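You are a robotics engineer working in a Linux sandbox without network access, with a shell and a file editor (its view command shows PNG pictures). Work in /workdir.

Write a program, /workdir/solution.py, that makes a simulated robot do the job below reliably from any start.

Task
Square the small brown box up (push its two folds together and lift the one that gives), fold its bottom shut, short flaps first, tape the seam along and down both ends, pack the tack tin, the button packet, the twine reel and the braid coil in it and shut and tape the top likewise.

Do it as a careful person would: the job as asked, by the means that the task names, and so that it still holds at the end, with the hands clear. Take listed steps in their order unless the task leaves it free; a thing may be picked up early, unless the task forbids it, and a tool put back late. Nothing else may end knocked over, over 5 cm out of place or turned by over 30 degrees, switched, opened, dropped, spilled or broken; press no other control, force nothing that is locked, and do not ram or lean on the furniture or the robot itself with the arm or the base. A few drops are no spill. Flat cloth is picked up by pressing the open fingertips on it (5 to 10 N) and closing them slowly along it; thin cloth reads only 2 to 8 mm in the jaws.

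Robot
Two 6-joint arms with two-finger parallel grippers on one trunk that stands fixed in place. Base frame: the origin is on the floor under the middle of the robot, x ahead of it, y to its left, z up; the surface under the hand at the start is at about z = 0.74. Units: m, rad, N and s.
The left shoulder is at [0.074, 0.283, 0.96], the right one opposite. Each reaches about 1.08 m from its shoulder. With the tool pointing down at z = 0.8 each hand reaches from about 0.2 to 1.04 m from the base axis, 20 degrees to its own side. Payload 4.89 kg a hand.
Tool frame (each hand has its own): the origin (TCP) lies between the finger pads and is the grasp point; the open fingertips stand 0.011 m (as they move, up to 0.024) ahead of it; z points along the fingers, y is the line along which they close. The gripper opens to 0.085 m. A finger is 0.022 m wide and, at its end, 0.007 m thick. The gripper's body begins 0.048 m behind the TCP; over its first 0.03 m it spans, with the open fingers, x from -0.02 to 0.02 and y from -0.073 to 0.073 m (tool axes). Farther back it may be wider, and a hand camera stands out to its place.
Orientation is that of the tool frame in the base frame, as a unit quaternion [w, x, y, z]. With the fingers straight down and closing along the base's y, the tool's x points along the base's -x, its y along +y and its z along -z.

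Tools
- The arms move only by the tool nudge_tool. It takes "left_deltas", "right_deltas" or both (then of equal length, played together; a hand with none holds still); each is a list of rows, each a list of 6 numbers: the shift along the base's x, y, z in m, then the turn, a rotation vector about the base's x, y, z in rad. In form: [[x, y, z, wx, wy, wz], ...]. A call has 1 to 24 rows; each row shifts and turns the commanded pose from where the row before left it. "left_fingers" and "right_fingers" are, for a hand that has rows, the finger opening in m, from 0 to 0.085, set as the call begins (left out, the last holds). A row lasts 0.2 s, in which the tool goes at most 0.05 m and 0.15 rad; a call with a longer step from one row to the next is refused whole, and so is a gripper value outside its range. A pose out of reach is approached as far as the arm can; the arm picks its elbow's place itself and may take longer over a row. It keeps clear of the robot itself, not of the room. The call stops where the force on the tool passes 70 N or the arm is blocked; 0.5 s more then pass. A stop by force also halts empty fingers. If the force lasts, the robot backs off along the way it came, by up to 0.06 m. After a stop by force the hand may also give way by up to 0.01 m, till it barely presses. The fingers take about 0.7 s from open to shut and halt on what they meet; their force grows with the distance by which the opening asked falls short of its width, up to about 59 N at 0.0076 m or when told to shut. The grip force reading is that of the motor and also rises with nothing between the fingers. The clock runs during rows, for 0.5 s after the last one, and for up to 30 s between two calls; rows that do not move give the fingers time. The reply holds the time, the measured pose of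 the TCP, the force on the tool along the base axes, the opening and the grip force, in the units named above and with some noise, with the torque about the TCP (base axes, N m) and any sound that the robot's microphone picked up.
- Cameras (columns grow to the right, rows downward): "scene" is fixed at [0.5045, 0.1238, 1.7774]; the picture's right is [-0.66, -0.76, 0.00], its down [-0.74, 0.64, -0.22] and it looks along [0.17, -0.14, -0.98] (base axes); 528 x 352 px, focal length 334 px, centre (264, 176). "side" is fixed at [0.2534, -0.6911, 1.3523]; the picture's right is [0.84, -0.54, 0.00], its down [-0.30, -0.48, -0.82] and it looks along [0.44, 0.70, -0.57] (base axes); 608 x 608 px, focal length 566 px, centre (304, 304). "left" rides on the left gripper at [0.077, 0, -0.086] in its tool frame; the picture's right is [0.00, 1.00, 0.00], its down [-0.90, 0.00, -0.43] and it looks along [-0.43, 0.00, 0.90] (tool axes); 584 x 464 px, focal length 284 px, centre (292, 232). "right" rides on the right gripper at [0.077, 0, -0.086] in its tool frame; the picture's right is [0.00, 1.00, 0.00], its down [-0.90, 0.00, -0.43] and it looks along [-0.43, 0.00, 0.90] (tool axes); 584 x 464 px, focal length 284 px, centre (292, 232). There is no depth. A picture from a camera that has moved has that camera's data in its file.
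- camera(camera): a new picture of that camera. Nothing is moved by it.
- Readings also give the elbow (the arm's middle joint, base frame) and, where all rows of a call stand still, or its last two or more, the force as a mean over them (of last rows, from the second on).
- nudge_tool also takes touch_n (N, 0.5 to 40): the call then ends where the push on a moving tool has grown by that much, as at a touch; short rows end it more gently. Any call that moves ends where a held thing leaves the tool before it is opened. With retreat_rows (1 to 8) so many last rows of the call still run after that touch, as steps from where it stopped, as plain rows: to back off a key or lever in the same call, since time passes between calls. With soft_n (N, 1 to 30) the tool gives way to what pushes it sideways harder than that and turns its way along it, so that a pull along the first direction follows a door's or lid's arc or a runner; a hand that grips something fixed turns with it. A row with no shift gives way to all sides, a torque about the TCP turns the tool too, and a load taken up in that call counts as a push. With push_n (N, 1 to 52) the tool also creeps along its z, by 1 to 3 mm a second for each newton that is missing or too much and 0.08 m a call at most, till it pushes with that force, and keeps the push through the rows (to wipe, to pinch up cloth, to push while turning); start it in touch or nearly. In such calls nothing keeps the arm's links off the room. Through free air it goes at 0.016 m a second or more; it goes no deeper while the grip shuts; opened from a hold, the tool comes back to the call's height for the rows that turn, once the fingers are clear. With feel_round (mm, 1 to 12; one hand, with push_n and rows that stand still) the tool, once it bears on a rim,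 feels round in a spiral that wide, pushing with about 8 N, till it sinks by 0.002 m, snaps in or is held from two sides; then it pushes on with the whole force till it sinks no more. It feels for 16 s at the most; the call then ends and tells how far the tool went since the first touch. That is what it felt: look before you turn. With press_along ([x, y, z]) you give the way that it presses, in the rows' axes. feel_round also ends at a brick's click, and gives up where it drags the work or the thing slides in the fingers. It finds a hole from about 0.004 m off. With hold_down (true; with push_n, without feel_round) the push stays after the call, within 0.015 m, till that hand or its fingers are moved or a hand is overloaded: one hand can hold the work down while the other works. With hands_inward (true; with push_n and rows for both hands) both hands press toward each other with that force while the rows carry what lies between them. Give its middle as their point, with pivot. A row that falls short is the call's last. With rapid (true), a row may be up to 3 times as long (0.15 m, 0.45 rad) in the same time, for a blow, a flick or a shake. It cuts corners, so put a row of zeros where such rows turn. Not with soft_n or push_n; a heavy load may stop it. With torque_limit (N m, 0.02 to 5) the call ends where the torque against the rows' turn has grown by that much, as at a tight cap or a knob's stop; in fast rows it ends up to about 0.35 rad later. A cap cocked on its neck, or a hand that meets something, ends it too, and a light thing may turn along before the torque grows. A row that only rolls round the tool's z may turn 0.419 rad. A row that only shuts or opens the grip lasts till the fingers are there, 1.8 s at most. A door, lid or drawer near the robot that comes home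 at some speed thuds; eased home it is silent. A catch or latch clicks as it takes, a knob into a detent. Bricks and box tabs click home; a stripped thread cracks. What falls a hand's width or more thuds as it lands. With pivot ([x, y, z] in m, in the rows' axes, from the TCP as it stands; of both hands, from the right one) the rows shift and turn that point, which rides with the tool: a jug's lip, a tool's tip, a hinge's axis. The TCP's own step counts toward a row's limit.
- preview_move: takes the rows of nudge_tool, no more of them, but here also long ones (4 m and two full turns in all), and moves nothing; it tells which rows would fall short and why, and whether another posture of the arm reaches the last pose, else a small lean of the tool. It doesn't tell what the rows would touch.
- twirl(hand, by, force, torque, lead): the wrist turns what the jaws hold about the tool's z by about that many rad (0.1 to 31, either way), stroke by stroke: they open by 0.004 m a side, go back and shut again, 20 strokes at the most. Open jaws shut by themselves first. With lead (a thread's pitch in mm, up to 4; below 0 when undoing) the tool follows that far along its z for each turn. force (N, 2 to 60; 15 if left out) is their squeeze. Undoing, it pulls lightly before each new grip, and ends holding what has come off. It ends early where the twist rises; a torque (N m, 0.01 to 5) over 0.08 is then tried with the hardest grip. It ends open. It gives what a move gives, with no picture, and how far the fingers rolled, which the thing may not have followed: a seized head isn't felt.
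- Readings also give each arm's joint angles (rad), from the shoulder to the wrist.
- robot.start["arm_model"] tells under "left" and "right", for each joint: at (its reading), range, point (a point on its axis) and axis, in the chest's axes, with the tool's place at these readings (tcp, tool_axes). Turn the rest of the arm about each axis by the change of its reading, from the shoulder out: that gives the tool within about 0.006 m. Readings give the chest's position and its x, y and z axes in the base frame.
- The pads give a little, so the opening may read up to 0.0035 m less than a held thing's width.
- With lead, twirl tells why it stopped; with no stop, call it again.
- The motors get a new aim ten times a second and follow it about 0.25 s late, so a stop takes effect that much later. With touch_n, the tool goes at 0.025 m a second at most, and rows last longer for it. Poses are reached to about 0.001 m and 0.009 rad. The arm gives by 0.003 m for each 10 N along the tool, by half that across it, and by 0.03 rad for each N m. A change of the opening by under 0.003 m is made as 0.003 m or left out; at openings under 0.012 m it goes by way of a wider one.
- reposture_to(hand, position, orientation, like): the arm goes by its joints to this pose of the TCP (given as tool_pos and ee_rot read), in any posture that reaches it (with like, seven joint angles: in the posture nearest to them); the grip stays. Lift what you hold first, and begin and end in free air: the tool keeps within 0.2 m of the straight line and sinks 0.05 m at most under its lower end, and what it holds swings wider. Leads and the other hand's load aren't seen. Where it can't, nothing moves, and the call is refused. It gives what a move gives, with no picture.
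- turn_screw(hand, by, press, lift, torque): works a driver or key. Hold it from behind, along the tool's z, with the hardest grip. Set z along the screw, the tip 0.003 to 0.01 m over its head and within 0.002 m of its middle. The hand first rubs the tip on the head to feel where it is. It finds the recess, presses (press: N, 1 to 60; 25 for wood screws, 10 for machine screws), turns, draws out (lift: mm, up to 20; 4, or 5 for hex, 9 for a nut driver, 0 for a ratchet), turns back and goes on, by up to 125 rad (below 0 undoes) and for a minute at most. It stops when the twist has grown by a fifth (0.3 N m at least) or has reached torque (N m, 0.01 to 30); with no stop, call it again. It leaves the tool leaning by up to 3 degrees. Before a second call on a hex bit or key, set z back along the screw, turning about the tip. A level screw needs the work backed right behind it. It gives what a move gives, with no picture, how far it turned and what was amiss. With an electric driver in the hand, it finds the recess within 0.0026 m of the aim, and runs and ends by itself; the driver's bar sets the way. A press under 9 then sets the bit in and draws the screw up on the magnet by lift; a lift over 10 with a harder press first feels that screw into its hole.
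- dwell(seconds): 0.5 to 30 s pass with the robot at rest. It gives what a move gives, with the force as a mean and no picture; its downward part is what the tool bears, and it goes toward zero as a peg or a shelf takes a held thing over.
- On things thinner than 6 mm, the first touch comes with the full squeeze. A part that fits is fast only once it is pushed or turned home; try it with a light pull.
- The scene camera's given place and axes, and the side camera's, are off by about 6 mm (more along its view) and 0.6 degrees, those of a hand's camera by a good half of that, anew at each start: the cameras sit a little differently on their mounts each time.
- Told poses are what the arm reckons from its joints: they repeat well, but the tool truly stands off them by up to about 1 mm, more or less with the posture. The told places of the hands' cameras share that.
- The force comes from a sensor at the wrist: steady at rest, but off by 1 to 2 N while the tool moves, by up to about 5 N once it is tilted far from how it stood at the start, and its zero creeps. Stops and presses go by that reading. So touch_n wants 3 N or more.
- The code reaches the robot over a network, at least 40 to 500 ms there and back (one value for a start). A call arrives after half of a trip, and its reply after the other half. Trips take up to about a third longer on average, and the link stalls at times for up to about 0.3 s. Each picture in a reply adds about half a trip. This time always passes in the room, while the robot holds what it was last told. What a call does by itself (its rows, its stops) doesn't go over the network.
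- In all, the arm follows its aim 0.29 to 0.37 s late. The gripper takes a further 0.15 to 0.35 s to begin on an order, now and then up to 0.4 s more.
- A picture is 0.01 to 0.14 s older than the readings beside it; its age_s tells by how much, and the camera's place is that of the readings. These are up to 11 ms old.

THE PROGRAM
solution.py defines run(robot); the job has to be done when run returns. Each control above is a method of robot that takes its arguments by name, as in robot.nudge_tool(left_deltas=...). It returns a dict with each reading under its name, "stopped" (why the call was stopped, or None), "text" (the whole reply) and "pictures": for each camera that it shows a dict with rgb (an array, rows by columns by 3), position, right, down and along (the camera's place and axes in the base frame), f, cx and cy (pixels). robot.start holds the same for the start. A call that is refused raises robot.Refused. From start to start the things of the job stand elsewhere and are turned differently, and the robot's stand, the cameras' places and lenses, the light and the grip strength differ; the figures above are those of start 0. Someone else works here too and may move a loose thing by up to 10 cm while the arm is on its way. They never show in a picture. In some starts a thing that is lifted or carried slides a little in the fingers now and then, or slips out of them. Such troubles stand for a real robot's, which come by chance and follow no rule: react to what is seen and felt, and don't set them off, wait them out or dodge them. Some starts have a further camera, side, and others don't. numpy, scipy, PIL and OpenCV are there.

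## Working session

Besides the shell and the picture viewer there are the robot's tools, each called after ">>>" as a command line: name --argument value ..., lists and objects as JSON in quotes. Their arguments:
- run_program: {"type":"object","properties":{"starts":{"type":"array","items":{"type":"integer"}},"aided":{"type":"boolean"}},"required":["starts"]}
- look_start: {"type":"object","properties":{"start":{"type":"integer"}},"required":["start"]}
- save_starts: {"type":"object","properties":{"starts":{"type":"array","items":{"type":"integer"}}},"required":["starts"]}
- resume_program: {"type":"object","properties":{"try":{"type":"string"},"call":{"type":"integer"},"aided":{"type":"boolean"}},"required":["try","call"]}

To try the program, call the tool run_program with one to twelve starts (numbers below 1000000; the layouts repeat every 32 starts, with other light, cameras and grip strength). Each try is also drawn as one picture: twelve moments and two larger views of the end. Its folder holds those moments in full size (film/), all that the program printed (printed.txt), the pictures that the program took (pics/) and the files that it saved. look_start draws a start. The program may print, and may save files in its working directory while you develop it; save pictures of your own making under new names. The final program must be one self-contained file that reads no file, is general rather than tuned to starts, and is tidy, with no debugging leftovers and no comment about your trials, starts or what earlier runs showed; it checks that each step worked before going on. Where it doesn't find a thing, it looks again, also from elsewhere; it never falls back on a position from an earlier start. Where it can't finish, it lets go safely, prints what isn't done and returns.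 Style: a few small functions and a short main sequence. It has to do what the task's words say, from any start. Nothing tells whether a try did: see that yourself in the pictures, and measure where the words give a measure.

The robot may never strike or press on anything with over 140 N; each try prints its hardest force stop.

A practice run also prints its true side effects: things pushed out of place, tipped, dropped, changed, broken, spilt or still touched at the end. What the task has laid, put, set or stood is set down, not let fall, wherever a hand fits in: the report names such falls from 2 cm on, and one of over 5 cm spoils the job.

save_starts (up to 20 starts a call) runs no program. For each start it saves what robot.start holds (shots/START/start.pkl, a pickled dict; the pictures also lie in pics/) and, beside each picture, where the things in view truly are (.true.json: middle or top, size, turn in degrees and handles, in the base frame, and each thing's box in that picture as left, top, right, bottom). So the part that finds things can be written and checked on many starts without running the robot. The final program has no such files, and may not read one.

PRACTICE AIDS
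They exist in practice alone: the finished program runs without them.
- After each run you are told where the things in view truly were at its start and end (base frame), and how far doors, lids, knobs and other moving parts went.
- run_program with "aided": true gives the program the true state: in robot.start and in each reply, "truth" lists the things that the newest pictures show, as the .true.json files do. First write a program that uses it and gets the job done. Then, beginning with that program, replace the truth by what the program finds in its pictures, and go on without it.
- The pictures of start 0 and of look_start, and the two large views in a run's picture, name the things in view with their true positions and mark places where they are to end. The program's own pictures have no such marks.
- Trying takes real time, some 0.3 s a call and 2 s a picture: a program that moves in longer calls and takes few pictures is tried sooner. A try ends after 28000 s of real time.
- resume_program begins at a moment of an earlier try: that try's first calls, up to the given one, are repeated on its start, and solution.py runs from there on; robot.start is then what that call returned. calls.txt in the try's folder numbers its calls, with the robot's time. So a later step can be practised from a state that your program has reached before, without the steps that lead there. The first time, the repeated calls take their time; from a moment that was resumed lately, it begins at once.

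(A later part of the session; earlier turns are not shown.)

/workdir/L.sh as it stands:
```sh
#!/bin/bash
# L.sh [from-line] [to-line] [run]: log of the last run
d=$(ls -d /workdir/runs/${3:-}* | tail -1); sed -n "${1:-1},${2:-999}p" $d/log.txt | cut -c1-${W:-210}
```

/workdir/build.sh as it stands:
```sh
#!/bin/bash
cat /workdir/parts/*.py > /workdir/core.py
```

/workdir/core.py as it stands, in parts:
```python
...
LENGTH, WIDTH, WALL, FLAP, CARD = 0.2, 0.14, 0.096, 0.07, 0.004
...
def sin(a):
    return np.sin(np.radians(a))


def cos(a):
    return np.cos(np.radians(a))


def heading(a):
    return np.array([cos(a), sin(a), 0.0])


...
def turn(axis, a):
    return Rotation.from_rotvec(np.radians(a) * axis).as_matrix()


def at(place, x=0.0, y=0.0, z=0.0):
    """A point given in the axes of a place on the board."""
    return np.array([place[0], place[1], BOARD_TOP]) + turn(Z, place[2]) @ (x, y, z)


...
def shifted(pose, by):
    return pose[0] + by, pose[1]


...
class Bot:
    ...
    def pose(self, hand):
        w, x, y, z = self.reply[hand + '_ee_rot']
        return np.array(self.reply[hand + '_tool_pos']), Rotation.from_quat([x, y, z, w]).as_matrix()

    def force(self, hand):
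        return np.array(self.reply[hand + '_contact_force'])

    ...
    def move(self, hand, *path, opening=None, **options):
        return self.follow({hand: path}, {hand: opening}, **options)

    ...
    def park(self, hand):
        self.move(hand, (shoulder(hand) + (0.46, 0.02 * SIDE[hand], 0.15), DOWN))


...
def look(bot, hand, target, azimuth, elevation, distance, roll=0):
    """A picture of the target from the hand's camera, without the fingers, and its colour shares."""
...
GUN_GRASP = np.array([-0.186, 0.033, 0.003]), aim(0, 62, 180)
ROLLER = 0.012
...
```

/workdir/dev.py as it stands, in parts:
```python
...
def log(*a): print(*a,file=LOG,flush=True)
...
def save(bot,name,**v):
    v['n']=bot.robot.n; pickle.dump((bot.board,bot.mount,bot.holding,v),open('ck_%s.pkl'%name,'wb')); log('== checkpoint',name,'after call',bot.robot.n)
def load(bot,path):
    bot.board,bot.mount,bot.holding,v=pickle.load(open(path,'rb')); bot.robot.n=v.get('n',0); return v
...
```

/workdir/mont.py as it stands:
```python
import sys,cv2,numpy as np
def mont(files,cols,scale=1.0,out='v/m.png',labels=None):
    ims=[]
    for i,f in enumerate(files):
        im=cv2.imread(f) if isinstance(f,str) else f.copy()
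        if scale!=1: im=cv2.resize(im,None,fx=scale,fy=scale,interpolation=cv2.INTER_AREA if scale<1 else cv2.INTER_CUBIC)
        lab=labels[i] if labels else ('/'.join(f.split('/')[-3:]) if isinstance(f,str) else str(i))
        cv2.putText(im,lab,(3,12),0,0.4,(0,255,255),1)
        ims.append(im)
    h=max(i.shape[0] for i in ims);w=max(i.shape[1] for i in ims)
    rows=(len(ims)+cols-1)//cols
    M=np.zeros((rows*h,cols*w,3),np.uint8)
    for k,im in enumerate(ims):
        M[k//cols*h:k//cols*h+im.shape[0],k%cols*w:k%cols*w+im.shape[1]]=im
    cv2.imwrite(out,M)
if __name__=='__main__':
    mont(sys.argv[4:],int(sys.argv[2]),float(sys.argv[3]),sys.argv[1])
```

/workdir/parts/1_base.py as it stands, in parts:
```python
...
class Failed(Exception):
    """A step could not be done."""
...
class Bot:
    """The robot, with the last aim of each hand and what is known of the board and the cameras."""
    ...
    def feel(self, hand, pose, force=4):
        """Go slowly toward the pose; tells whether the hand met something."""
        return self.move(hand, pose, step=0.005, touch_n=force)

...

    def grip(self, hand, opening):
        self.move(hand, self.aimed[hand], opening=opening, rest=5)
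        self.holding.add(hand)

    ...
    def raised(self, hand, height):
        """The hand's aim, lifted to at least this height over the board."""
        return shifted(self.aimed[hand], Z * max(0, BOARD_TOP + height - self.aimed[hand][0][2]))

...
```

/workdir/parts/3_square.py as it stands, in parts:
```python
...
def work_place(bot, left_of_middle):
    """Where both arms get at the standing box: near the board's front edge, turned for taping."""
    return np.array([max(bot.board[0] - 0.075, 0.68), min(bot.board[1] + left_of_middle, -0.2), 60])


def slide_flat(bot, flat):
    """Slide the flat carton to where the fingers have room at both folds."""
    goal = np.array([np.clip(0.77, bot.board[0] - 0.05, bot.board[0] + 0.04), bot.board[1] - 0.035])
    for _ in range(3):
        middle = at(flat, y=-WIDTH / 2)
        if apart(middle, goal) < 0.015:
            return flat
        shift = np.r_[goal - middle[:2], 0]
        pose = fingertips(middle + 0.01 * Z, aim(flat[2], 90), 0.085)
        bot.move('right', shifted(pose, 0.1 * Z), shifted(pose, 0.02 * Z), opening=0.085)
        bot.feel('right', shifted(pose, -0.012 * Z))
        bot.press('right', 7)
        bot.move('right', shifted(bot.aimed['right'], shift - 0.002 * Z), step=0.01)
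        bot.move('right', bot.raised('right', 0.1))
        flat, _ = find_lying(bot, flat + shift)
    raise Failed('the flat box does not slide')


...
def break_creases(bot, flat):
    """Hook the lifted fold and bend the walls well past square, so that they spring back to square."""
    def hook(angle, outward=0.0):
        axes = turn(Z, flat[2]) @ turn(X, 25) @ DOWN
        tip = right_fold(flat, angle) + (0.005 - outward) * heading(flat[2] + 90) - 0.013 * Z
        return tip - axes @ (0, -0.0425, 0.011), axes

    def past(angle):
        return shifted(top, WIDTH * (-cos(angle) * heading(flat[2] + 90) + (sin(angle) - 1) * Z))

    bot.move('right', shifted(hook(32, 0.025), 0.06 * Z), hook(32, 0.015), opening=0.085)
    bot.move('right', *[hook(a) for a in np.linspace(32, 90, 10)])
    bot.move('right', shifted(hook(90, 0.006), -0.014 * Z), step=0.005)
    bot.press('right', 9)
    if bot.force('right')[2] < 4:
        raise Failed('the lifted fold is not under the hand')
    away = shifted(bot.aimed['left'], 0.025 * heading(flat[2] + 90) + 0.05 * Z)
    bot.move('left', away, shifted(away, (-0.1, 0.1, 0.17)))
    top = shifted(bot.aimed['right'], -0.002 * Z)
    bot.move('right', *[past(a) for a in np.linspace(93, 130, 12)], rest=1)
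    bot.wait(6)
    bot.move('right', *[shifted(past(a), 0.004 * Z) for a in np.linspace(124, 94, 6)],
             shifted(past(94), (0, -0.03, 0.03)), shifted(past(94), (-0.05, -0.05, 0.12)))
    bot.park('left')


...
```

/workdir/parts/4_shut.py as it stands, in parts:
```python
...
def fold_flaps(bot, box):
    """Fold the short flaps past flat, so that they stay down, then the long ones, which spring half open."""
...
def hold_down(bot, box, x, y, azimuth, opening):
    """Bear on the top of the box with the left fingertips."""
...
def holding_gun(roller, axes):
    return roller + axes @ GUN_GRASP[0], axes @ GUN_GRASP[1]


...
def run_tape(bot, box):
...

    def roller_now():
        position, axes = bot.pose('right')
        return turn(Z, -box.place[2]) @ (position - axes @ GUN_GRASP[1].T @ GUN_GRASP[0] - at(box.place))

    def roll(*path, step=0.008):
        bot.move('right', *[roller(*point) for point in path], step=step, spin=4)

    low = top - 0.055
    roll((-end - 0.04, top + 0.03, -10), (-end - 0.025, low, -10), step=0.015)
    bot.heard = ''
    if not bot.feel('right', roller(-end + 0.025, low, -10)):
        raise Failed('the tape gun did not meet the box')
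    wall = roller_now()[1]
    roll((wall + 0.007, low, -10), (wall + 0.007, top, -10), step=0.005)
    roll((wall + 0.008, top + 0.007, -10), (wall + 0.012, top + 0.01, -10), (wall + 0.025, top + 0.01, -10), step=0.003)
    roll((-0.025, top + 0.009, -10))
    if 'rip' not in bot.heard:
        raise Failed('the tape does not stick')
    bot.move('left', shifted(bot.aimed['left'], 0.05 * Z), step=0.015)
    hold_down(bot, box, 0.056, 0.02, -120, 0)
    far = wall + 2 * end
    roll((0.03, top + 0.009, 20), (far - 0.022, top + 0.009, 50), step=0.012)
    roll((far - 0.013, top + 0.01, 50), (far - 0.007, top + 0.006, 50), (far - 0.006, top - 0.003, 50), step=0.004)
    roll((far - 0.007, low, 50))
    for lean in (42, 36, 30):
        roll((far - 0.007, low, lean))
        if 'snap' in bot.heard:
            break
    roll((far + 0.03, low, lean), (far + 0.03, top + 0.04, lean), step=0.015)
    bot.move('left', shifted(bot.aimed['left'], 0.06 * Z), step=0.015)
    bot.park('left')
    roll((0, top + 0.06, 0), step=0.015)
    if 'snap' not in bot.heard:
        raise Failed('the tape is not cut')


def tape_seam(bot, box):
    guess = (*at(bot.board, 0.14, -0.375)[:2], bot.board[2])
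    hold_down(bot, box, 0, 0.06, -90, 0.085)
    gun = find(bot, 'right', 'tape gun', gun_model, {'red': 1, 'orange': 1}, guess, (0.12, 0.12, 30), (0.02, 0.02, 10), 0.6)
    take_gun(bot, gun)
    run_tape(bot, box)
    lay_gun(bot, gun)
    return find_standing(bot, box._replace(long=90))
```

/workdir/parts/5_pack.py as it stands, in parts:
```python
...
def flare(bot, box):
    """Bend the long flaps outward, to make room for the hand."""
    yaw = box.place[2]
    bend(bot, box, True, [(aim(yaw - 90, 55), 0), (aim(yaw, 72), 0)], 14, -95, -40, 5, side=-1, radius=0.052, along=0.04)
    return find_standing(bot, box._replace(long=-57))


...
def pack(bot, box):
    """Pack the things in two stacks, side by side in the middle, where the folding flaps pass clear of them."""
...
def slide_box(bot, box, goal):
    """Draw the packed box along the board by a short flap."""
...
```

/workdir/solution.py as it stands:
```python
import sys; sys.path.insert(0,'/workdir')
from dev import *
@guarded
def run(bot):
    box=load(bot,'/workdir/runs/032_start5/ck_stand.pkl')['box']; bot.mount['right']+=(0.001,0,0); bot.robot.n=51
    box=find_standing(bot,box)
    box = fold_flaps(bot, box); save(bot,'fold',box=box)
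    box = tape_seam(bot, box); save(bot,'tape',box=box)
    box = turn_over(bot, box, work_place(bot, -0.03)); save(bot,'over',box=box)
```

>>> resume_program --try "032_start5" --call 51 --aided true

```text
start 5: the program ran to its end; ended at 398 s after 91 calls; force stops 0; side effects: none; picture: runs/033_start5/film.png
truly, at the start (base frame, m): small brown box middle [0.725, -0.21, 0.748], turned -90.0 degrees; tack tin middle [0.617, 0.068, 0.761], turned 115.0 degrees; small brown box inside top [0.683, -0.21, 0.819], turned -90.0 degrees; button packet middle [0.72, 0.11, 0.761], turned -90.0 degrees; twine reel middle [0.845, 0.021, 0.765], turned 82.0 degrees; braid coil middle [0.867, 0.107, 0.758], turned -62.0 degrees; small brown box back wall middle [0.725, -0.35, 0.757], turned to 178.0 degrees (shut 90.0, open 0.0); small brown box back bottom flap middle [0.641, -0.35, 0.757], turned to 0.0 degrees (shut 90.0, open 0.0); small brown box back top flap middle [0.809, -0.35, 0.757], turned to 0.0 degrees (shut 90.0, open 0.0); packing board middle [0.73, -0.28, 0.743], turned -90.0 degrees; red tape gun middle [0.728, -0.605, 0.775], turned 0.0 degrees; small brown box front bottom flap middle [0.641, -0.21, 0.748], turned to 0.0 degrees (shut 90.0, open 0.0); small brown box left wall middle [0.725, -0.18, 0.754], turned to 2.0 degrees (shut 90.0, open 0.0); small brown box left bottom flap middle [0.645, -0.18, 0.754], turned to 0.0 degrees (shut 90.0, open 0.0); small brown box front top flap middle [0.809, -0.21, 0.748], turned to 0.0 degrees (shut 90.0, open 0.0); small brown box left top flap middle [0.805, -0.18, 0.754], turned to 0.0 degrees (shut 90.0, open 0.0)
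truly, at the end (base frame, m): small brown box middle [0.643, -0.378, 0.796], turned 149.0 degrees; tack tin middle [0.617, 0.068, 0.761], turned 115.0 degrees; small brown box inside top [0.681, -0.317, 0.754], turned 149.0 degrees; button packet middle [0.72, 0.11, 0.761], turned -90.0 degrees; twine reel middle [0.845, 0.021, 0.765], turned 82.0 degrees; braid coil middle [0.867, 0.107, 0.758], turned -62.0 degrees; small brown box right top flap middle [0.593, -0.264, 0.876], turned to 0.9 degrees (shut 90.0, open 0.0); small brown box front top flap middle [0.643, -0.378, 0.88], turned to 0.2 degrees (shut 90.0, open 0.0); small brown box back top flap middle [0.715, -0.254, 0.88], turned to 0.6 degrees (shut 90.0, open 0.0); small brown box left top flap middle [0.767, -0.369, 0.876], turned to -0.5 degrees (shut 90.0, open 0.0); small brown box right wall middle [0.592, -0.263, 0.796], turned to 88.8 degrees (shut 90.0, open 0.0); yellow air stapler magazine slide middle [0.615, 0.618, 0.762], slid to 0.0 (shut 0.0, open 0.11); small brown box back wall middle [0.715, -0.254, 0.796], turned to 91.2 degrees (shut 90.0, open 0.0); yellow air stapler hose coupler middle [0.506, 0.682, 0.762], turned -82.0 degrees; small brown box right bottom flap middle [0.623, -0.281, 0.752], turned to 89.9 degrees (shut 90.0, open 0.0); small brown box front bottom flap middle [0.662, -0.348, 0.748], turned to 90.2 degrees (shut 90.0, open 0.0)
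truly, parts that move: small brown box back wall turns from 90 (shut) to 0 (open) degrees: 178 at the start, 45 to 178 on the way, 91.2 at the end; small brown box back bottom flap turns from 90 (shut) to 0 (open) degrees: 0 at the start, -1.8 to 90.3 on the way, 90.3 at the end; small brown box back top flap turns from 90 (shut) to 0 (open) degrees: 0 at the start, -0.1 to 0.8 on the way, 0.6 at the end; small brown box front bottom flap turns from 90 (shut) to 0 (open) degrees: 0 at the start, 0 to 90.3 on the way, 90.2 at the end; small brown box left wall turns from 90 (shut) to 0 (open) degrees: 2 at the start, 2 to 135 on the way, 88.8 at the end; small brown box left bottom flap turns from 90 (shut) to 0 (open) degrees: 0 at the start, 0 to 143.7 on the way, 89.9 at the end; small brown box front top flap turns from 90 (shut) to 0 (open) degrees: 0 at the start, 0 to 3.2 on the way, 0.2 at the end; small brown box left top flap turns from 90 (shut) to 0 (open) degrees: 0 at the start, -4.5 to 0.1 on the way, -0.5 at the end
```

```bash
cd /workdir && ./L.sh
```

```text
52 t130 find:298 |r [.533 -.274 1.188] F[0 0 -1] in[.672 -.229 .907]/60/0
53 t0 find:298 cam right
   FIT1 [0.6753, -0.2302, 59.5312] q=0.75
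54 t135 bend:581 |l [.556 -.161 1.016] F[0 0 -1] w24.0 g0 |r [.785 -.295 1.017] F[0 0 -1] w24.0 g0
55 t137 bend:582 |l [.556 -.161 .985] F[0 0 -1] |r [.785 -.295 .987] F[0 -1 1]
56 t142 bend:584 |l [.617 -.197 .94] F[-2 0 3] |r [.722 -.258 .939] F[3 -1 3] in[.666 -.226 .907]/60/0 rb=86 lb=86
57 t143 bend:588
58 t145 bend:589 |l [.599 -.187 .97] F[1 0 -1] |r [.744 -.271 .975] F[0 0 -1] lb=46 rb=45
59 t146 bend:590 |l [.599 -.187 1.017] F[0 -1 -2] |r [.744 -.271 1.017] F[-1 0 -1]
60 t150 bend:591 |l [.519 .439 1.111] F[0 0 -1]
61 t155 find:298 |r [.53 -.276 1.188] F[0 0 -2]
62 t0 find:298 cam right
   FIT2 [0.6659, -0.2255, 58.5938] q=0.86
63 t161 bend:581 |l [.584 -.176 1.018] F[0 0 -1] w24.0 g0 |r [.74 -.273 1.016] F[-1 -1 -1] w24.0 g0
64 t163 bend:582 |l [.584 -.176 .976] F[0 0 0] |r [.74 -.273 .977] F[1 0 0]
65 t168 bend:584 |l [.602 -.186 .905] F[2 -1 3] |r [.722 -.261 .902] F[-2 1 5] lb=143 rb=146
66 t177 bend:588
67 t180 bend:589 |l [.607 -.19 .949] F[0 0 -1] |r [.716 -.258 .955] F[0 -1 0] lb=86 rb=88
68 t182 bend:590 |l [.606 -.19 1.017] F[0 -1 -2] |r [.717 -.258 1.016] F[1 -1 -1]
69 t186 bend:591 |l [.52 .439 1.111] F[0 0 0]
70 t190 find:298 |r [.521 -.273 1.188] F[0 0 -1]
71 t0 find:298 cam right
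   FIT3 [0.665, -0.2255, 59.2188] q=0.87
72 t195 bend:581 |l [.659 -.109 1.016] F[0 0 -2] w0.0 g38 |r [.565 -.299 1.017] F[0 0 -1] w24.0 g0
73 t197 bend:582 |l [.659 -.109 .984] F[1 -1 -1] |r [.565 -.299 .986] F[0 0 -1]
74 t202 bend:584 |l [.623 -.169 .941] F[4 2 5] |r [.602 -.237 .941] F[-1 -4 4] in[.659 -.233 .907]/59/0 lb=90 fb=90 kb=89
75 t208 bend:588
76 t210 bend:589 |l [.635 -.15 .973] F[1 -1 -2] |r [.592 -.252 .969] F[1 0 -2] fb=52 kb=51
77 t211 bend:590 |l [.635 -.149 1.016] F[1 -1 -2] |r [.593 -.252 1.017] F[0 1 -2]
78 t215 bend:591 |l [.519 .44 1.11] F[0 0 0]
79 t217 find:298 |r [.522 -.273 1.177] F[0 -1 -1]
80 t0 find:298 cam right
   FIT4 [0.6598, -0.2311, 58.4375] q=0.94
== checkpoint fold after call 80
81 t222 hold_down:610 |l [.603 -.196 1.001] F[0 -1 -1] w85.2 g0
82 t224 hold_down:611 |l [.603 -.196 .94] F[2 -1 8] fb=72 kb=69
83 t227 hold_down:612 |l [.603 -.196 .928] F[3 -2 16] fb=90 kb=90
84 t230 find:298 |r [.554 -.56 1.099] F[0 0 -1]
85 t0 find:298 cam right
   FIT5 [0.8688, -0.6567, -0.5] q=0.87
86 t236 take_gun:634 |r [.684 -.623 .868] F[0 0 0] w60.0 g0
87 t237 take_gun:634 |r [.684 -.623 .83] F[-1 0 -1]
88 t240 take_gun:635 |r [.684 -.623 .781] F[-1 0 0]
89 t243 take_gun:637 |r [.684 -.623 .78] F[0 0 -1] w22.0 g47
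90 t246 take_gun:640 |r [.684 -.623 .81] F[0 0 -6] gun[.728 -.606 .805]/0/0
91 t249 take_gun:641 |r [.684 -.623 .981] F[0 0 -5] gun[.728 -.606 .976]/0/0
92 t254 run_tape:668 |r [.752 -.51 1.041] F[0 0 -5] gun[.742 -.467 1.023]/87/33
93 t260 run_tape:668 |r [.819 -.397 1.101] F[-1 1 -6] gun[.807 -.391 1.055]/145/77
94 t264 run_tape:668 |r [.834 -.342 1.04] F[-1 0 -6] gun[.845 -.343 .994]/147/90
95 t266 run_tape:670 |r [.809 -.327 1.042] F[0 0 -6] TOUCH gun[.821 -.328 .995]/148/90
96 t270 run_tape:673 |r [.807 -.325 1.092] F[4 -3 -5] HEARD rip, rip gun[.819 -.326 1.045]/146/90
97 t272 run_tape:674 |r [.79 -.315 1.103] F[0 0 1] HEARD rip gun[.8 -.315 1.056]/148/90
98 t275 run_tape:675 |r [.735 -.281 1.102] F[0 0 1] HEARD rip, rip gun[.745 -.281 1.055]/148/90
99 t277 run_tape:678 |l [.603 -.196 .959] F[1 -1 -2] STOP stopped in row 4 (left hand): the held thing left the tool; the commanded pose is now the measured one
100 t278 run_tape:678 |l [.603 -.197 .979] F[0 -1 -2]
101 t280 hold_down:610 |l [.665 -.159 1.01] F[1 -1 -2] w0.0 g34
102 t282 hold_down:611 |l [.665 -.16 .942] F[2 -1 -1]
103 t285 hold_down:612 |l [.665 -.16 .939] F[-1 -1 18]
104 t290 run_tape:681 |r [.501 -.138 1.082] F[0 -2 0] HEARD rip, rip, rip gun[.54 -.157 1.062]/-34/88
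105 t292 run_tape:681 |r [.473 -.12 1.072] F[-2 0 -2] HEARD rip gun[.513 -.14 1.056]/-33/90
106 t294 run_tape:682 |r [.459 -.112 1.059] F[-1 1 -5] gun[.5 -.131 1.043]/-33/90
107 t296 run_tape:683 |r [.46 -.113 1.007] F[-2 0 -6] gun[.5 -.132 .99]/-33/90
108 t298 run_tape:685 |r [.477 -.123 1.022] F[-5 1 -6] HEARD snap gun[.519 -.143 .994]/-32/90
109 t300 run_tape:688 |r [.447 -.104 1.117] F[0 0 -6] gun[.489 -.124 1.089]/-32/90
110 t302 run_tape:689 |l [.665 -.16 .988] F[1 -1 -1]
111 t306 run_tape:690 |l [.519 .44 1.099] F[0 0 0]
112 t311 run_tape:691 |r [.686 -.251 1.164] F[0 1 -6] gun[.702 -.255 1.112]/157/90
113 t317 lay_gun:646 |r [.684 -.405 1.086] F[0 1 -5] gun[.663 -.37 1.05]/113/57
114 t322 lay_gun:646 |r [.681 -.558 1.009] F[-1 0 -5] gun[.714 -.515 1.002]/36/14
115 t327 lay_gun:646 |r [.681 -.622 .802] F[0 0 -5] gun[.732 -.606 .797]/-2/0
116 t330 lay_gun:647 |r [.681 -.622 .781] F[-1 0 -4] TOUCH gun[.733 -.607 .775]/-2/0
117 t332 lay_gun:648 |r [.68 -.622 .78] F[0 0 -1] w60.4 g0
118 t334 lay_gun:649 |r [.682 -.622 .979] F[-1 0 -2]
119 t339 find:298 |r [.521 -.29 1.146] F[0 0 -1]
120 t341 find:298 |r [.515 -.276 1.153] F[0 -2 -1]
121 t0 find:298 cam right
   FIT6 [0.6598, -0.2306, 58.5938] q=0.83
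== checkpoint tape after call 121
122 t347 turn_over:539 |l [.709 -.121 .895] F[2 -2 -2] w49.6 g0 |r [.585 -.323 .905] F[-2 1 -1] w50.4 g0
123 t348 turn_over:539 |l [.707 -.122 .86] F[1 -2 -2] |r [.587 -.321 .87] F[-2 0 -2]
124 t350 turn_over:541 |l [.697 -.139 .86] F[7 6 -2] |r [.598 -.303 .87] F[-6 -7 -3] in[.661 -.229 .907]/59/0
125 t356 turn_over:544 |l [.654 -.135 .909] F[-3 7 -2] |r [.674 -.324 .922] F[4 -8 -1] in[.709 -.227 .918]/87/0
126 t358 turn_over:544 |l [.661 -.134 .885] F[-4 10 0] |r [.681 -.324 .896] F[4 -11 -2] in[.713 -.228 .876]/21/0
127 t360 turn_over:547 |l [.662 -.135 .857] F[0 7 5] |r [.68 -.324 .866] F[2 -11 2] in[.711 -.227 .851]/184/0
128 t362 turn_over:548 |l [.66 -.119 .855] F[1 -1 -1] |r [.681 -.339 .865] F[-1 0 -1]
129 t365 turn_over:549 |l [.547 -.094 .981] F[1 -1 -2] |r [.572 -.365 .99] F[0 0 -1]
130 t368 turn_over:550 |l [.519 .442 1.1] F[0 0 0]
131 t372 find:298 |r [.487 -.28 1.173] F[1 0 -1]
132 t0 find:298 cam right
   FIT7 [0.6669, -0.2273, 4.375, 88.5] q=0.92
133 t376 stand_up:511 |r [.521 -.238 .963] F[-2 0 -2] w45.6 g0
134 t380 stand_up:512 |r [.58 -.234 .952] F[-2 0 -2]
135 t382 stand_up:515 |r [.617 -.231 .973] F[-2 0 -3] w3.6 g42 in[.722 -.225 .852]/268/0
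136 t387 stand_up:520 |r [.782 -.22 .896] F[0 -1 -1] in[.689 -.228 .762]/-87/0 lt=-4
137 t390 stand_up:522 |r [.768 -.366 .9] F[0 -1 -1] in[.686 -.322 .766]/239/0
138 t391 stand_up:524 |r [.769 -.366 .881] F[0 -1 0] in[.681 -.317 .754]/239/0 lt=-1
139 t393 stand_up:525 |r [.769 -.366 .88] F[0 -1 1] w30.0 g0
140 t394 stand_up:526 |r [.769 -.366 .935] F[0 0 -1]
141 t397 find:298 |r [.53 -.341 1.153] F[0 -1 -1]
142 t0 find:298 cam right
   FIT8 [0.6791, -0.3158, 58.75] q=0.92
== checkpoint over after call 142
```

```bash
cd /workdir
python3 mont.py v/a.png 2 1 runs/033_start5/fit0[4678].jpg
```

```text
(no output)
```

View /workdir/v/a.png

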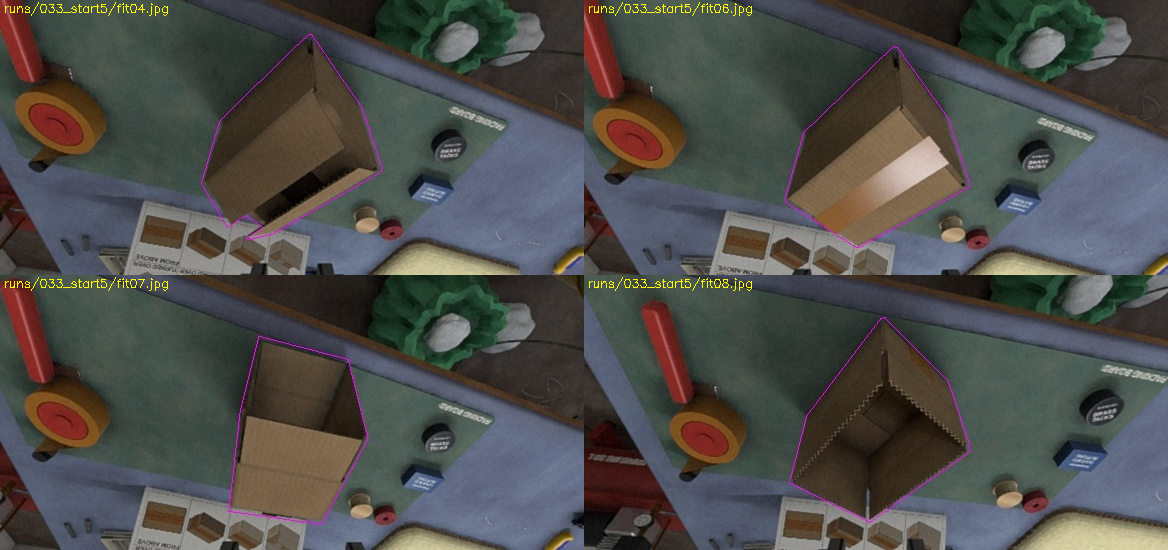

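```bash
cd /workdir && ls runs/033_start5/pics runs/033_start5/film | tr '\n' ' '; python3 - <<'E'
from PIL import Image
import glob
F=sorted(glob.glob('/workdir/runs/033_start5/pics/*_right.png'))
a=Image.open(F[-3]).crop((180,30,420,260)).resize((600,575),Image.LANCZOS)
b=Image.open(F[-1]).crop((180,30,420,260)).resize((600,575),Image.LANCZOS)
im=Image.new('RGB',(1200,575)); im.paste(a,(0,0)); im.paste(b,(600,0)); im.point(lambda v:255*(v/255)**0.7).save('/workdir/v/a.png')
E
```

```text
runs/033_start5/film: 00_43s.png 01_62s.png 02_80s.png 03_104s.png 04_128s.png 05_155s.png 06_177s.png 07_215s.png 08_254s.png 09_301s.png 10_355s.png 11_398s.png  runs/033_start5/pics: 072_right.json 072_right.png 074_right.json 074_right.png 086_right.json 086_right.png 098_right.json 098_right.png 109_right.json 109_right.png 115_right.json 115_right.png 158_right.json 158_right.png 170_right.json 170_right.png 182_right.json 182_right.png 
```

View /workdir/v/a.png

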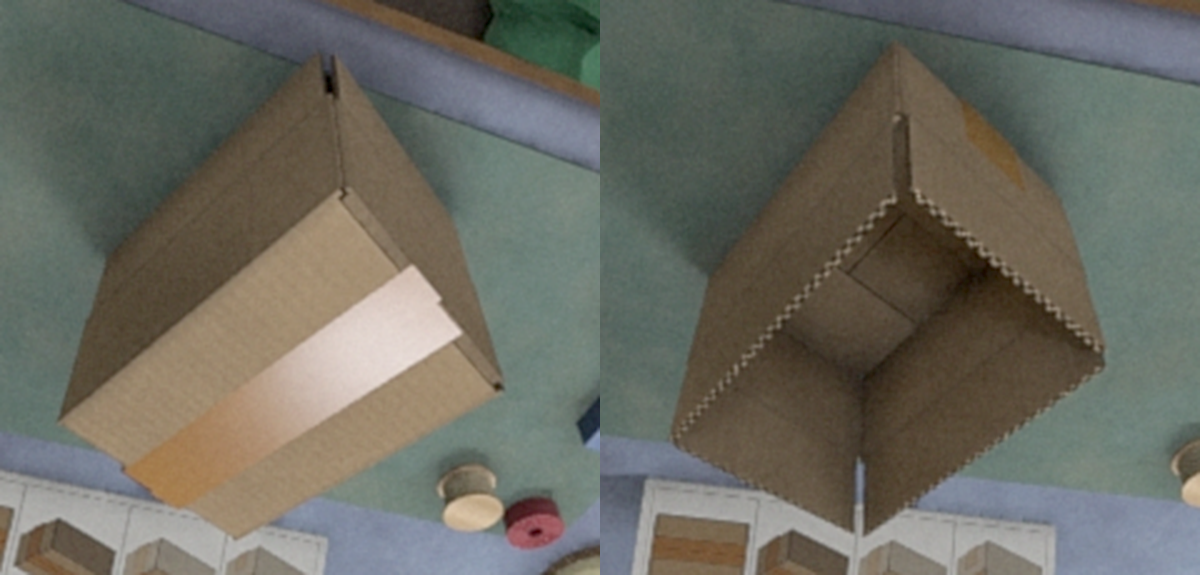

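```bash
cd /workdir && sed -n '4,40p' runs/024_start5/solution.py | cut -c1-220; grep -v '^   TR' runs/024_start5/log.txt | sed 's/err=[^F]*//g; s/w=0.* g=[0-9]*//g' | cut -c1-150 | head -50; ls runs/024_start5/pics | grep png | tr '\n' ' '
```

```text
def run(robot):
    b=Bot(robot); summ(b)
    C=A([0.659,-0.236,0]); t=az(136.5); n=az(46.5)
    gp=A([-0.178,0.033,0.003]); gR=DOWN@rz(np.pi)
    up=lambda q,h,o=0:(q[0]+Z*h+o,q[1])
    def hand(s,z,l):
        R=gunR(t,l); return (C+t*s+Z*z+R@gp,R@gR)
    def roller():
        P,R=b.pose('right'); p=P-R@gR.T@gp-C; F=b.F('right'); print('   roller s=%.4f n=%.4f z=%.4f Ft=%.1f Fz=%.1f'%(p@t,p@n,p[2],F@t,F[2]), b.last.get('heard')); return p
    b.go(left=up(b.cmd['left'],0.05),step=0.01,hold=5); summ(b); b.cam('side')
    RL=aim(-110,55,180)
    q=tipto(C-0.0*t+0.056*n+Z*0.917,Z,RL)
    b.go(left=[up(b.cmd['left'],0.05,n*0.1),up(q,0.06,n*0.06)],lf=0.0); summ(b)
    b.go(left=up(q,0.003),step=0.01)
    b.go(left=(None,None),push_n=18,press_along=[0,0,-1],hold_down=True,hold=8); summ(b)
    b.go(right=hand(0.03,0.925,20),step=0.012,turn=0.07,hold=2); roller(); summ(b)
    b.go(right=hand(0.095,0.925,50),step=0.012,turn=0.07,hold=2); roller(); summ(b); b.cam('side')
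    b.go(right=[hand(0.104,0.925,50),hand(0.110,0.921,50),hand(0.112,0.912,50)],step=0.004,hold=2); roller(); summ(b)
    b.go(right=hand(0.111,0.865,50),step=0.008,hold=2); roller(); summ(b); b.cam('scene')
    for l in (44,38,34,30,26):
        b.go(right=hand(0.111,0.865,l),step=0.008,hold=2,tag=str(l)); roller(); summ(b); gun(b)
    b.go(right=hand(0.17,0.865,26),step=0.008,hold=2); roller(); summ(b)
    b.cam('side'); b.cam('left');b.cam('scene')
t=329.1  | l p=[ 0.6147 -0.1891  0.9485] F=[ 1.2 -1.2 -2.4]  STOP: stopped in row 4 (left hand): the held thing left the tool; the commanded pose is n
t=332.6  | l p=[ 0.7433 -0.1392  1.0023] F=[ 1.  -0.5 -0.4] 
t=335.1  | l p=[ 0.7019 -0.1829  0.9463] F=[ 1.3 -0.3 -0.3] 
t=337.7  | l p=[ 0.7025 -0.1827  0.9399] F=[-1.5  0.5 17.9] 
t=341.5  | r p=[ 0.6129 -0.1967  1.1044] F=[-0.9  0.4 -3.3] 
   roller s=0.0316 n=-0.0001 z=0.9257 Ft=0.9 Fz=-3.3 rip, rip
t=345.3  | r p=[ 0.5043 -0.0929  1.0652] F=[-1.1  1.  -4.6] 
   roller s=0.0960 n=0.0006 z=0.9252 Ft=1.5 Fz=-4.6 rip, rip
t=348.2  | r p=[ 0.492  -0.0803  1.0519] F=[-1.4  0.4 -6.1] 
   roller s=0.1134 n=-0.0001 z=0.9120 Ft=1.3 Fz=-6.1 None
t=350.6  | r p=[ 0.4921 -0.0816  1.0049] F=[-3.9  1.6 -6.8] 
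   roller s=0.1134 n=-0.0004 z=0.8642 Ft=3.9 Fz=-6.8 rip
t=352.5 44 | r p=[ 0.5032 -0.0911  1.0168] F=[-3.1  1.9 -6.9] 
   roller s=0.1134 n=0.0011 z=0.8655 Ft=3.6 Fz=-6.9 None
   GUN {'centre': [0.533, -0.114, 1.003], 'yaw': -44.0, 'tilt': 90, 'foot_top_z': [0.849, 1.157], 'handles': [[0.477, -0.06, 1.058]]} tq [0.71, 0.05, 
t=354.3 38 | r p=[ 0.5146 -0.1023  1.0266] F=[-4.7  3.3 -7.5] 
   roller s=0.1151 n=0.0005 z=0.8651 Ft=5.7 Fz=-7.5 snap
   GUN {'centre': [0.543, -0.124, 1.009], 'yaw': -44.0, 'tilt': 89, 'foot_top_z': [0.848, 1.169], 'handles': [[0.492, -0.075, 1.073]]} tq [0.97, 0.18,
t=355.9 34 | r p=[ 0.5229 -0.1099  1.0319] F=[-5.1  4.3 -6.8] 
   roller s=0.1160 n=0.0003 z=0.8647 Ft=6.7 Fz=-6.8 None
   GUN {'centre': [0.55, -0.13, 1.011], 'yaw': -45.0, 'tilt': 89, 'foot_top_z': [0.848, 1.174], 'handles': [[0.503, -0.085, 1.08]]} tq [1.05, 0.24, -0
t=357.4 30 | r p=[ 0.531  -0.1177  1.0367] F=[-6.8  5.8 -5.9] 
   roller s=0.1173 n=0.0004 z=0.8648 Ft=8.9 Fz=-5.9 None
   GUN {'centre': [0.557, -0.137, 1.013], 'yaw': -45.0, 'tilt': 89, 'foot_top_z': [0.848, 1.178], 'handles': [[0.514, -0.095, 1.087]]} tq [1.07, 0.44,
t=359.0 26 | r p=[ 0.5389 -0.1255  1.0414] F=[-8.8  6.1 -1.7] 
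   roller s=0.1184 n=0.0014 z=0.8660 Ft=10.6 Fz=-1.7 None
   GUN {'centre': [0.563, -0.143, 1.016], 'yaw': -45.0, 'tilt': 90, 'foot_top_z': [0.85, 1.182], 'handles': [[0.524, -0.106, 1.094]]} tq [1.13, 0.45, 
t=361.7  | r p=[ 0.4984 -0.0863  1.0401] F=[-1.4  0.4 -7.4] 
   roller s=0.1719 n=0.0009 z=0.8655 Ft=1.3 Fz=-7.4 None
151_right.png 153_side.png 160_side.png 163_scene.png 170_side.png 171_left.png 172_scene.png 
```

```bash
cd /workdir && cat > solution.py <<'E'
import sys; sys.path.insert(0,'/workdir')
from dev import *
@guarded
def run(bot):
    box=load(bot,'/workdir/runs/033_start5/ck_fold.pkl')['box']; bot.robot.n=105; bot.holding.add('right'); bot.robot.quiet=True
    along, top, end = heading(box.place[2] + 90), box.rim + CARD / 2, LENGTH / 2 + CARD + ROLLER
    def roller(y, z, lean):
        nose, blade = -cos(lean) * Z - sin(lean) * along, sin(lean) * Z - cos(lean) * along
        return holding_gun(at(box.place, 0, y, z), np.column_stack([nose, blade, np.cross(nose, blade)]))
    def now(tag=''):
        position, axes = bot.pose('right')
        p=turn(Z, -box.place[2]) @ (position - axes @ GUN_GRASP[1].T @ GUN_GRASP[0] - at(box.place)); F=bot.force('right')
        log(tag,'y%.1f z%.1f Ft%.1f Fz%.1f'%(1000*(p[1]-end),1000*(p[2]-top),F@along,F[2]),bot.heard); bot.heard=''; return p
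    now()
    for y,z in ((-.013,.009),(-.009,.005),(-.008,0),(-.008,-.006)):
        bot.move('right',roller(end+y,top+z,50),step=0.004,rest=2); now()
    P=dict(push_n=6,press_along=list(-along))
    bot.move('right',bot.aimed['right'],rest=8,**P); bot.aimed['right']=bot.pose('right'); now('press')
    for k in range(5):
        bot.move('right',shifted(bot.aimed['right'],-0.011*Z),step=0.004,**P); bot.aimed['right']=bot.pose('right'); p=now('down')
    for lean in (46,42,38,34,30):
        bot.move('right',roller(p[1]-0.003,p[2],lean),step=0.008,spin=4,rest=2); h=bot.heard; now(lean)
        if 'snap' in h: break
    bot.move('right',roller(end+.03,p[2],lean),roller(end+.03,top+.05,lean),step=0.015); now()
    bot.move('left', shifted(bot.aimed['left'], 0.06 * Z), step=0.015); bot.park('left')
    bot.move('right',roller(0,top+.06,0),shifted(roller(0,top+.06,0),(0,-0.15,0)),step=0.015,spin=4)
    pic,_=look(bot,'left',at(box.place,0,.1,.13),-50,35,0.26); cv2.imwrite('end.png',pic['rgb'][::-1,::-1,::-1])
E
```

```text
(no output)
```

>>> resume_program --try "033_start5" --call 105 --aided true

```text
start 5: the program ran to its end; ended at 331 s after 19 calls; force stops 0; side effects: trim gun is still touched; picture: runs/034_start5/film.png
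truly, at the start (base frame, m): small brown box middle [0.725, -0.21, 0.748], turned -90.0 degrees; tack tin middle [0.617, 0.068, 0.761], turned 115.0 degrees; small brown box inside top [0.683, -0.21, 0.819], turned -90.0 degrees; button packet middle [0.72, 0.11, 0.761], turned -90.0 degrees; twine reel middle [0.845, 0.021, 0.765], turned 82.0 degrees; braid coil middle [0.867, 0.107, 0.758], turned -62.0 degrees; small brown box back wall middle [0.725, -0.35, 0.757], turned to 178.0 degrees (shut 90.0, open 0.0); small brown box back bottom flap middle [0.641, -0.35, 0.757], turned to 0.0 degrees (shut 90.0, open 0.0); small brown box back top flap middle [0.809, -0.35, 0.757], turned to 0.0 degrees (shut 90.0, open 0.0); packing board middle [0.73, -0.28, 0.743], turned -90.0 degrees; red tape gun middle [0.728, -0.605, 0.775], turned 0.0 degrees; small brown box front bottom flap middle [0.641, -0.21, 0.748], turned to 0.0 degrees (shut 90.0, open 0.0); small brown box left wall middle [0.725, -0.18, 0.754], turned to 2.0 degrees (shut 90.0, open 0.0); small brown box left bottom flap middle [0.645, -0.18, 0.754], turned to 0.0 degrees (shut 90.0, open 0.0); small brown box front top flap middle [0.809, -0.21, 0.748], turned to 0.0 degrees (shut 90.0, open 0.0); small brown box left top flap middle [0.805, -0.18, 0.754], turned to 0.0 degrees (shut 90.0, open 0.0)
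truly, at the end (base frame, m): small brown box middle [0.624, -0.294, 0.865], turned -30.0 degrees; tack tin middle [0.617, 0.068, 0.761], turned 115.0 degrees; small brown box inside top [0.66, -0.232, 0.907], turned -30.0 degrees; button packet middle [0.72, 0.11, 0.761], turned -90.0 degrees; twine reel middle [0.845, 0.021, 0.765], turned 82.0 degrees; braid coil middle [0.867, 0.107, 0.758], turned -62.0 degrees; red tape gun middle [0.705, -0.408, 1.117], turned -96.0 degrees; small brown box left bottom flap middle [0.603, -0.199, 0.909], turned to 90.0 degrees (shut 90.0, open 0.0); small brown box left wall middle [0.573, -0.181, 0.865], turned to 88.8 degrees (shut 90.0, open 0.0); small brown box back bottom flap middle [0.68, -0.202, 0.913], turned to 90.3 degrees (shut 90.0, open 0.0); small brown box front bottom flap middle [0.642, -0.263, 0.913], turned to 90.3 degrees (shut 90.0, open 0.0); small brown box left top flap middle [0.573, -0.181, 0.785], turned to 0.0 degrees (shut 90.0, open 0.0); small brown box back wall middle [0.698, -0.171, 0.865], turned to 91.2 degrees (shut 90.0, open 0.0); small brown box right bottom flap middle [0.718, -0.265, 0.909], turned to 90.0 degrees (shut 90.0, open 0.0); small brown box back top flap middle [0.698, -0.171, 0.781], turned to 0.3 degrees (shut 90.0, open 0.0); small brown box front top flap middle [0.624, -0.293, 0.781], turned to 0.9 degrees (shut 90.0, open 0.0)
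truly, parts that move: small brown box back wall turns from 90 (shut) to 0 (open) degrees: 178 at the start, 91.1 to 178 on the way, 91.2 at the end; small brown box back bottom flap turns from 90 (shut) to 0 (open) degrees: 0 at the start, 0 to 90.3 on the way, 90.3 at the end; small brown box back top flap turns from 90 (shut) to 0 (open) degrees: 0 at the start, -0.1 to 0.8 on the way, 0.3 at the end; small brown box front bottom flap turns from 90 (shut) to 0 (open) degrees: 0 at the start, 0 to 90.3 on the way, 90.3 at the end; small brown box left wall turns from 90 (shut) to 0 (open) degrees: 2 at the start, 2 to 88.9 on the way, 88.8 at the end; small brown box left bottom flap turns from 90 (shut) to 0 (open) degrees: 0 at the start, 0 to 143.7 on the way, 90 at the end; small brown box front top flap turns from 90 (shut) to 0 (open) degrees: 0 at the start, 0 to 3.2 on the way, 0.9 at the end; small brown box left top flap turns from 90 (shut) to 0 (open) degrees: 0 at the start, 0 to 0 on the way, 0 at the end
```

```bash
cd /workdir && ./L.sh; cp runs/034*/end.png v/a.png
```

```text
 y-17.5 z9.6 Ft1.4 Fz-1.5 
 y-13.0 z8.8 Ft2.6 Fz-1.2 
 y-7.2 z3.7 Ft4.0 Fz-1.2 
 y-7.2 z3.5 Ft5.9 Fz5.3 
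 y-7.2 z3.2 Ft12.2 Fz14.1 
press y-2.4 z-9.5 Ft4.5 Fz-5.7 
down y-2.4 z-20.2 Ft4.6 Fz-5.6 
down y-2.4 z-32.8 Ft4.7 Fz-5.1 
down y-2.9 z-43.7 Ft6.2 Fz-4.9 rip
down y-2.9 z-55.3 Ft5.3 Fz-6.0 
down y-3.1 z-65.9 Ft5.3 Fz-6.0 
46 y-4.3 z-66.9 Ft6.7 Fz-5.9 
42 y-4.7 z-65.2 Ft7.9 Fz-5.1 snap
 y25.3 z52.1 Ft1.4 Fz-7.2 
```

View /workdir/v/a.png

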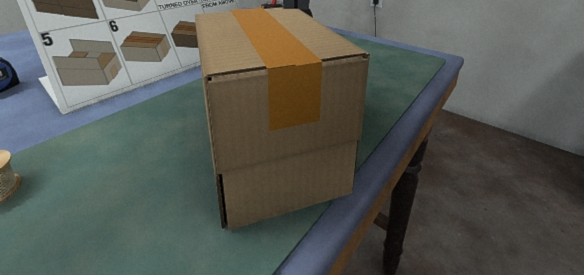

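```bash
cd /workdir
python3 - <<'E'
p='parts/1_base.py'; s=open(p).read()
s=s.replace('''    def grip(self, hand, opening):''','''    def leave(self, hand, by):
        """Come away from a press, which has shifted the arm's own aim, and take up that aim again."""
        self.move(hand, shifted(self.aimed[hand], by), step=0.015, rest=2)
        self.aimed[hand] = self.pose(hand)

    def grip(self, hand, opening):''')
open(p,'w').write(s)
p='parts/3_square.py'; s=open(p).read()
s=s.replace("bot.move('right', bot.raised('right', 0.1))\n        flat, _","bot.leave('right', 0.05 * Z)\n        flat, _")
s=s.replace('''for a in np.linspace(124, 94, 6)],
             shifted(past(94), (0, -0.03, 0.03)), shifted(past(94), (-0.05, -0.05, 0.12)))
''','''for a in np.linspace(124, 94, 6)],
             shifted(past(94), (0, -0.03, 0.03)))
    bot.leave('right', (-0.05, -0.02, 0.09))
''')
open(p,'w').write(s)
p='parts/4_shut.py'; s=open(p).read()
a=s.index("    def roller_now"); b=s.index("def tape_seam")
s=s[:a]+'''    def roller_now():
        position, axes = bot.aimed['right'] = bot.pose('right')
        return (turn(Z, -box.place[2]) @ (position - axes @ GUN_GRASP[1].T @ GUN_GRASP[0] - at(box.place)))[1:]

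    def roll(*path, step=0.008, **options):
        bot.move('right', *[roller(*point) for point in path], step=step, spin=4, **options)

    def stick(face, toward, push, *path, step=0.005):
        """Roll along the path, pushing toward the face; the tape rips off its roll as it sticks."""
        bot.heard = ''
        roll(path[0], rest=6, push_n=push, press_along=list(toward))
        roll(*path[1:], step=step, push_n=push, press_along=list(toward))
        if 'rip' not in bot.heard:
            raise Failed(f'the tape does not stick on the {face}')

    low = top - 0.065
    roll((-end - 0.04, top + 0.03, -10), (-end - 0.025, low, -10), step=0.015)
    if not bot.feel('right', roller(-end + 0.025, low, -10)):
        raise Failed('the tape gun did not meet the box')
    y, _ = roller_now()
    far = y + 2 * end - 0.002
    stick('first end', along, 6, (y + 0.007, low, -10), (y + 0.007, top - 0.002, -10))
    roll((y + 0.008, top + 0.007, -10), (y + 0.012, top + 0.01, -10), step=0.003)
    stick('seam', -Z, 1, (y + 0.022, top + 0.01, -10), (-0.025, top + 0.01, -10), step=0.008)
    y, z = roller_now()
    bot.leave('left', 0.05 * Z)
    hold_down(bot, box, 0.056, 0.02, -120, 0)
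    stick('seam', -Z, 1, (y, z, -10), (0.03, z, 20), (far - 0.02, z, 50), step=0.01)
    _, z = roller_now()
    roll(*[(far - back, z - down, 50) for back, down in ((0.009, 0.002), (0.005, 0.007), (0.002, 0.011))], step=0.004)
    stick('last end', -along, 7, (far - 0.003, z - 0.018, 50), (far - 0.003, low, 50))
    y, z = roller_now()
    for lean in (44, 38, 32):
        roll((y - 0.001, z, lean))
        if 'snap' in bot.heard:
            break
    bot.leave('right', 0.03 * along)
    roll((far + 0.03, top + 0.04, lean), step=0.015)
    bot.leave('left', 0.06 * Z)
    bot.park('left')
    roll((0, top + 0.06, 0), step=0.015)
    if 'snap' not in bot.heard:
        raise Failed('the tape is not cut')


'''+s[b:]
open(p,'w').write(s)
s=open('dev.py').read()
s=s.replace("'roll',","'roll','stick','leave','find','bend0',")
open('dev.py','w').write(s)
E
./build.sh; cat > solution.py <<'E'
import sys; sys.path.insert(0,'/workdir')
from dev import *
@guarded
def run(bot):
    box=load(bot,'/workdir/runs/033_start5/ck_over.pkl')['box']
    box = flare(bot, box); save(bot,'flare',box=box)
    box = pack(bot, box); save(bot,'pack',box=box)
    box = slide_box(bot, box, work_place(bot, 0.05)); save(bot,'slide',box=box)
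    box = fold_flaps(bot, box); save(bot,'fold2',box=box)
    box = tape_seam(bot, box); save(bot,'tape2',box=box)
E
```

```text
(no output)
```

>>> resume_program --try "033_start5" --call 142 --aided true

```text
start 5: the program ran to its end; ended at 441 s after 23 calls; force stops 0; side effects: none; picture: runs/035_start5/film.png
truly, at the start (base frame, m): small brown box middle [0.725, -0.21, 0.748], turned -90.0 degrees; tack tin middle [0.617, 0.068, 0.761], turned 115.0 degrees; small brown box inside top [0.683, -0.21, 0.819], turned -90.0 degrees; button packet middle [0.72, 0.11, 0.761], turned -90.0 degrees; twine reel middle [0.845, 0.021, 0.765], turned 82.0 degrees; braid coil middle [0.867, 0.107, 0.758], turned -62.0 degrees; small brown box back wall middle [0.725, -0.35, 0.757], turned to 178.0 degrees (shut 90.0, open 0.0); small brown box back bottom flap middle [0.641, -0.35, 0.757], turned to 0.0 degrees (shut 90.0, open 0.0); small brown box back top flap middle [0.809, -0.35, 0.757], turned to 0.0 degrees (shut 90.0, open 0.0); packing board middle [0.73, -0.28, 0.743], turned -90.0 degrees; red tape gun middle [0.728, -0.605, 0.775], turned 0.0 degrees; small brown box front bottom flap middle [0.641, -0.21, 0.748], turned to 0.0 degrees (shut 90.0, open 0.0); small brown box left wall middle [0.725, -0.18, 0.754], turned to 2.0 degrees (shut 90.0, open 0.0); small brown box left bottom flap middle [0.645, -0.18, 0.754], turned to 0.0 degrees (shut 90.0, open 0.0); small brown box front top flap middle [0.809, -0.21, 0.748], turned to 0.0 degrees (shut 90.0, open 0.0); small brown box left top flap middle [0.805, -0.18, 0.754], turned to 0.0 degrees (shut 90.0, open 0.0)
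truly, at the end (base frame, m): small brown box middle [0.637, -0.388, 0.796], turned 149.0 degrees; tack tin middle [0.617, 0.068, 0.761], turned 115.0 degrees; small brown box inside top [0.674, -0.326, 0.754], turned 149.0 degrees; button packet middle [0.72, 0.11, 0.761], turned -90.0 degrees; twine reel middle [0.845, 0.021, 0.765], turned 82.0 degrees; braid coil middle [0.867, 0.107, 0.758], turned -62.0 degrees; yellow air stapler magazine slide middle [0.615, 0.618, 0.762], slid to 0.0 (shut 0.0, open 0.11); yellow air stapler hose coupler middle [0.506, 0.682, 0.762], turned -82.0 degrees; yellow air stapler trigger middle [0.664, 0.664, 0.762], turned to -0.0 degrees (shut 0.0, open 14.0)
truly, parts that move: small brown box back wall turns from 90 (shut) to 0 (open) degrees: 178 at the start, 91.2 to 178 on the way, 91.2 at the end; small brown box back bottom flap turns from 90 (shut) to 0 (open) degrees: 0 at the start, 0 to 90.3 on the way, 90.2 at the end; small brown box back top flap turns from 90 (shut) to 0 (open) degrees: 0 at the start, -91.7 to 0.8 on the way, -52.7 at the end; small brown box front bottom flap turns from 90 (shut) to 0 (open) degrees: 0 at the start, 0 to 90.3 on the way, 90.2 at the end; small brown box left wall turns from 90 (shut) to 0 (open) degrees: 2 at the start, 2 to 88.8 on the way, 88.8 at the end; small brown box left bottom flap turns from 90 (shut) to 0 (open) degrees: 0 at the start, 0 to 90 on the way, 89.9 at the end; small brown box front top flap turns from 90 (shut) to 0 (open) degrees: 0 at the start, -93.1 to 0.3 on the way, -53.6 at the end; small brown box left top flap turns from 90 (shut) to 0 (open) degrees: 0 at the start, -4.3 to 0 on the way, -0.1 at the end
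EXC Failed('the tack tin is not to be seen')
```

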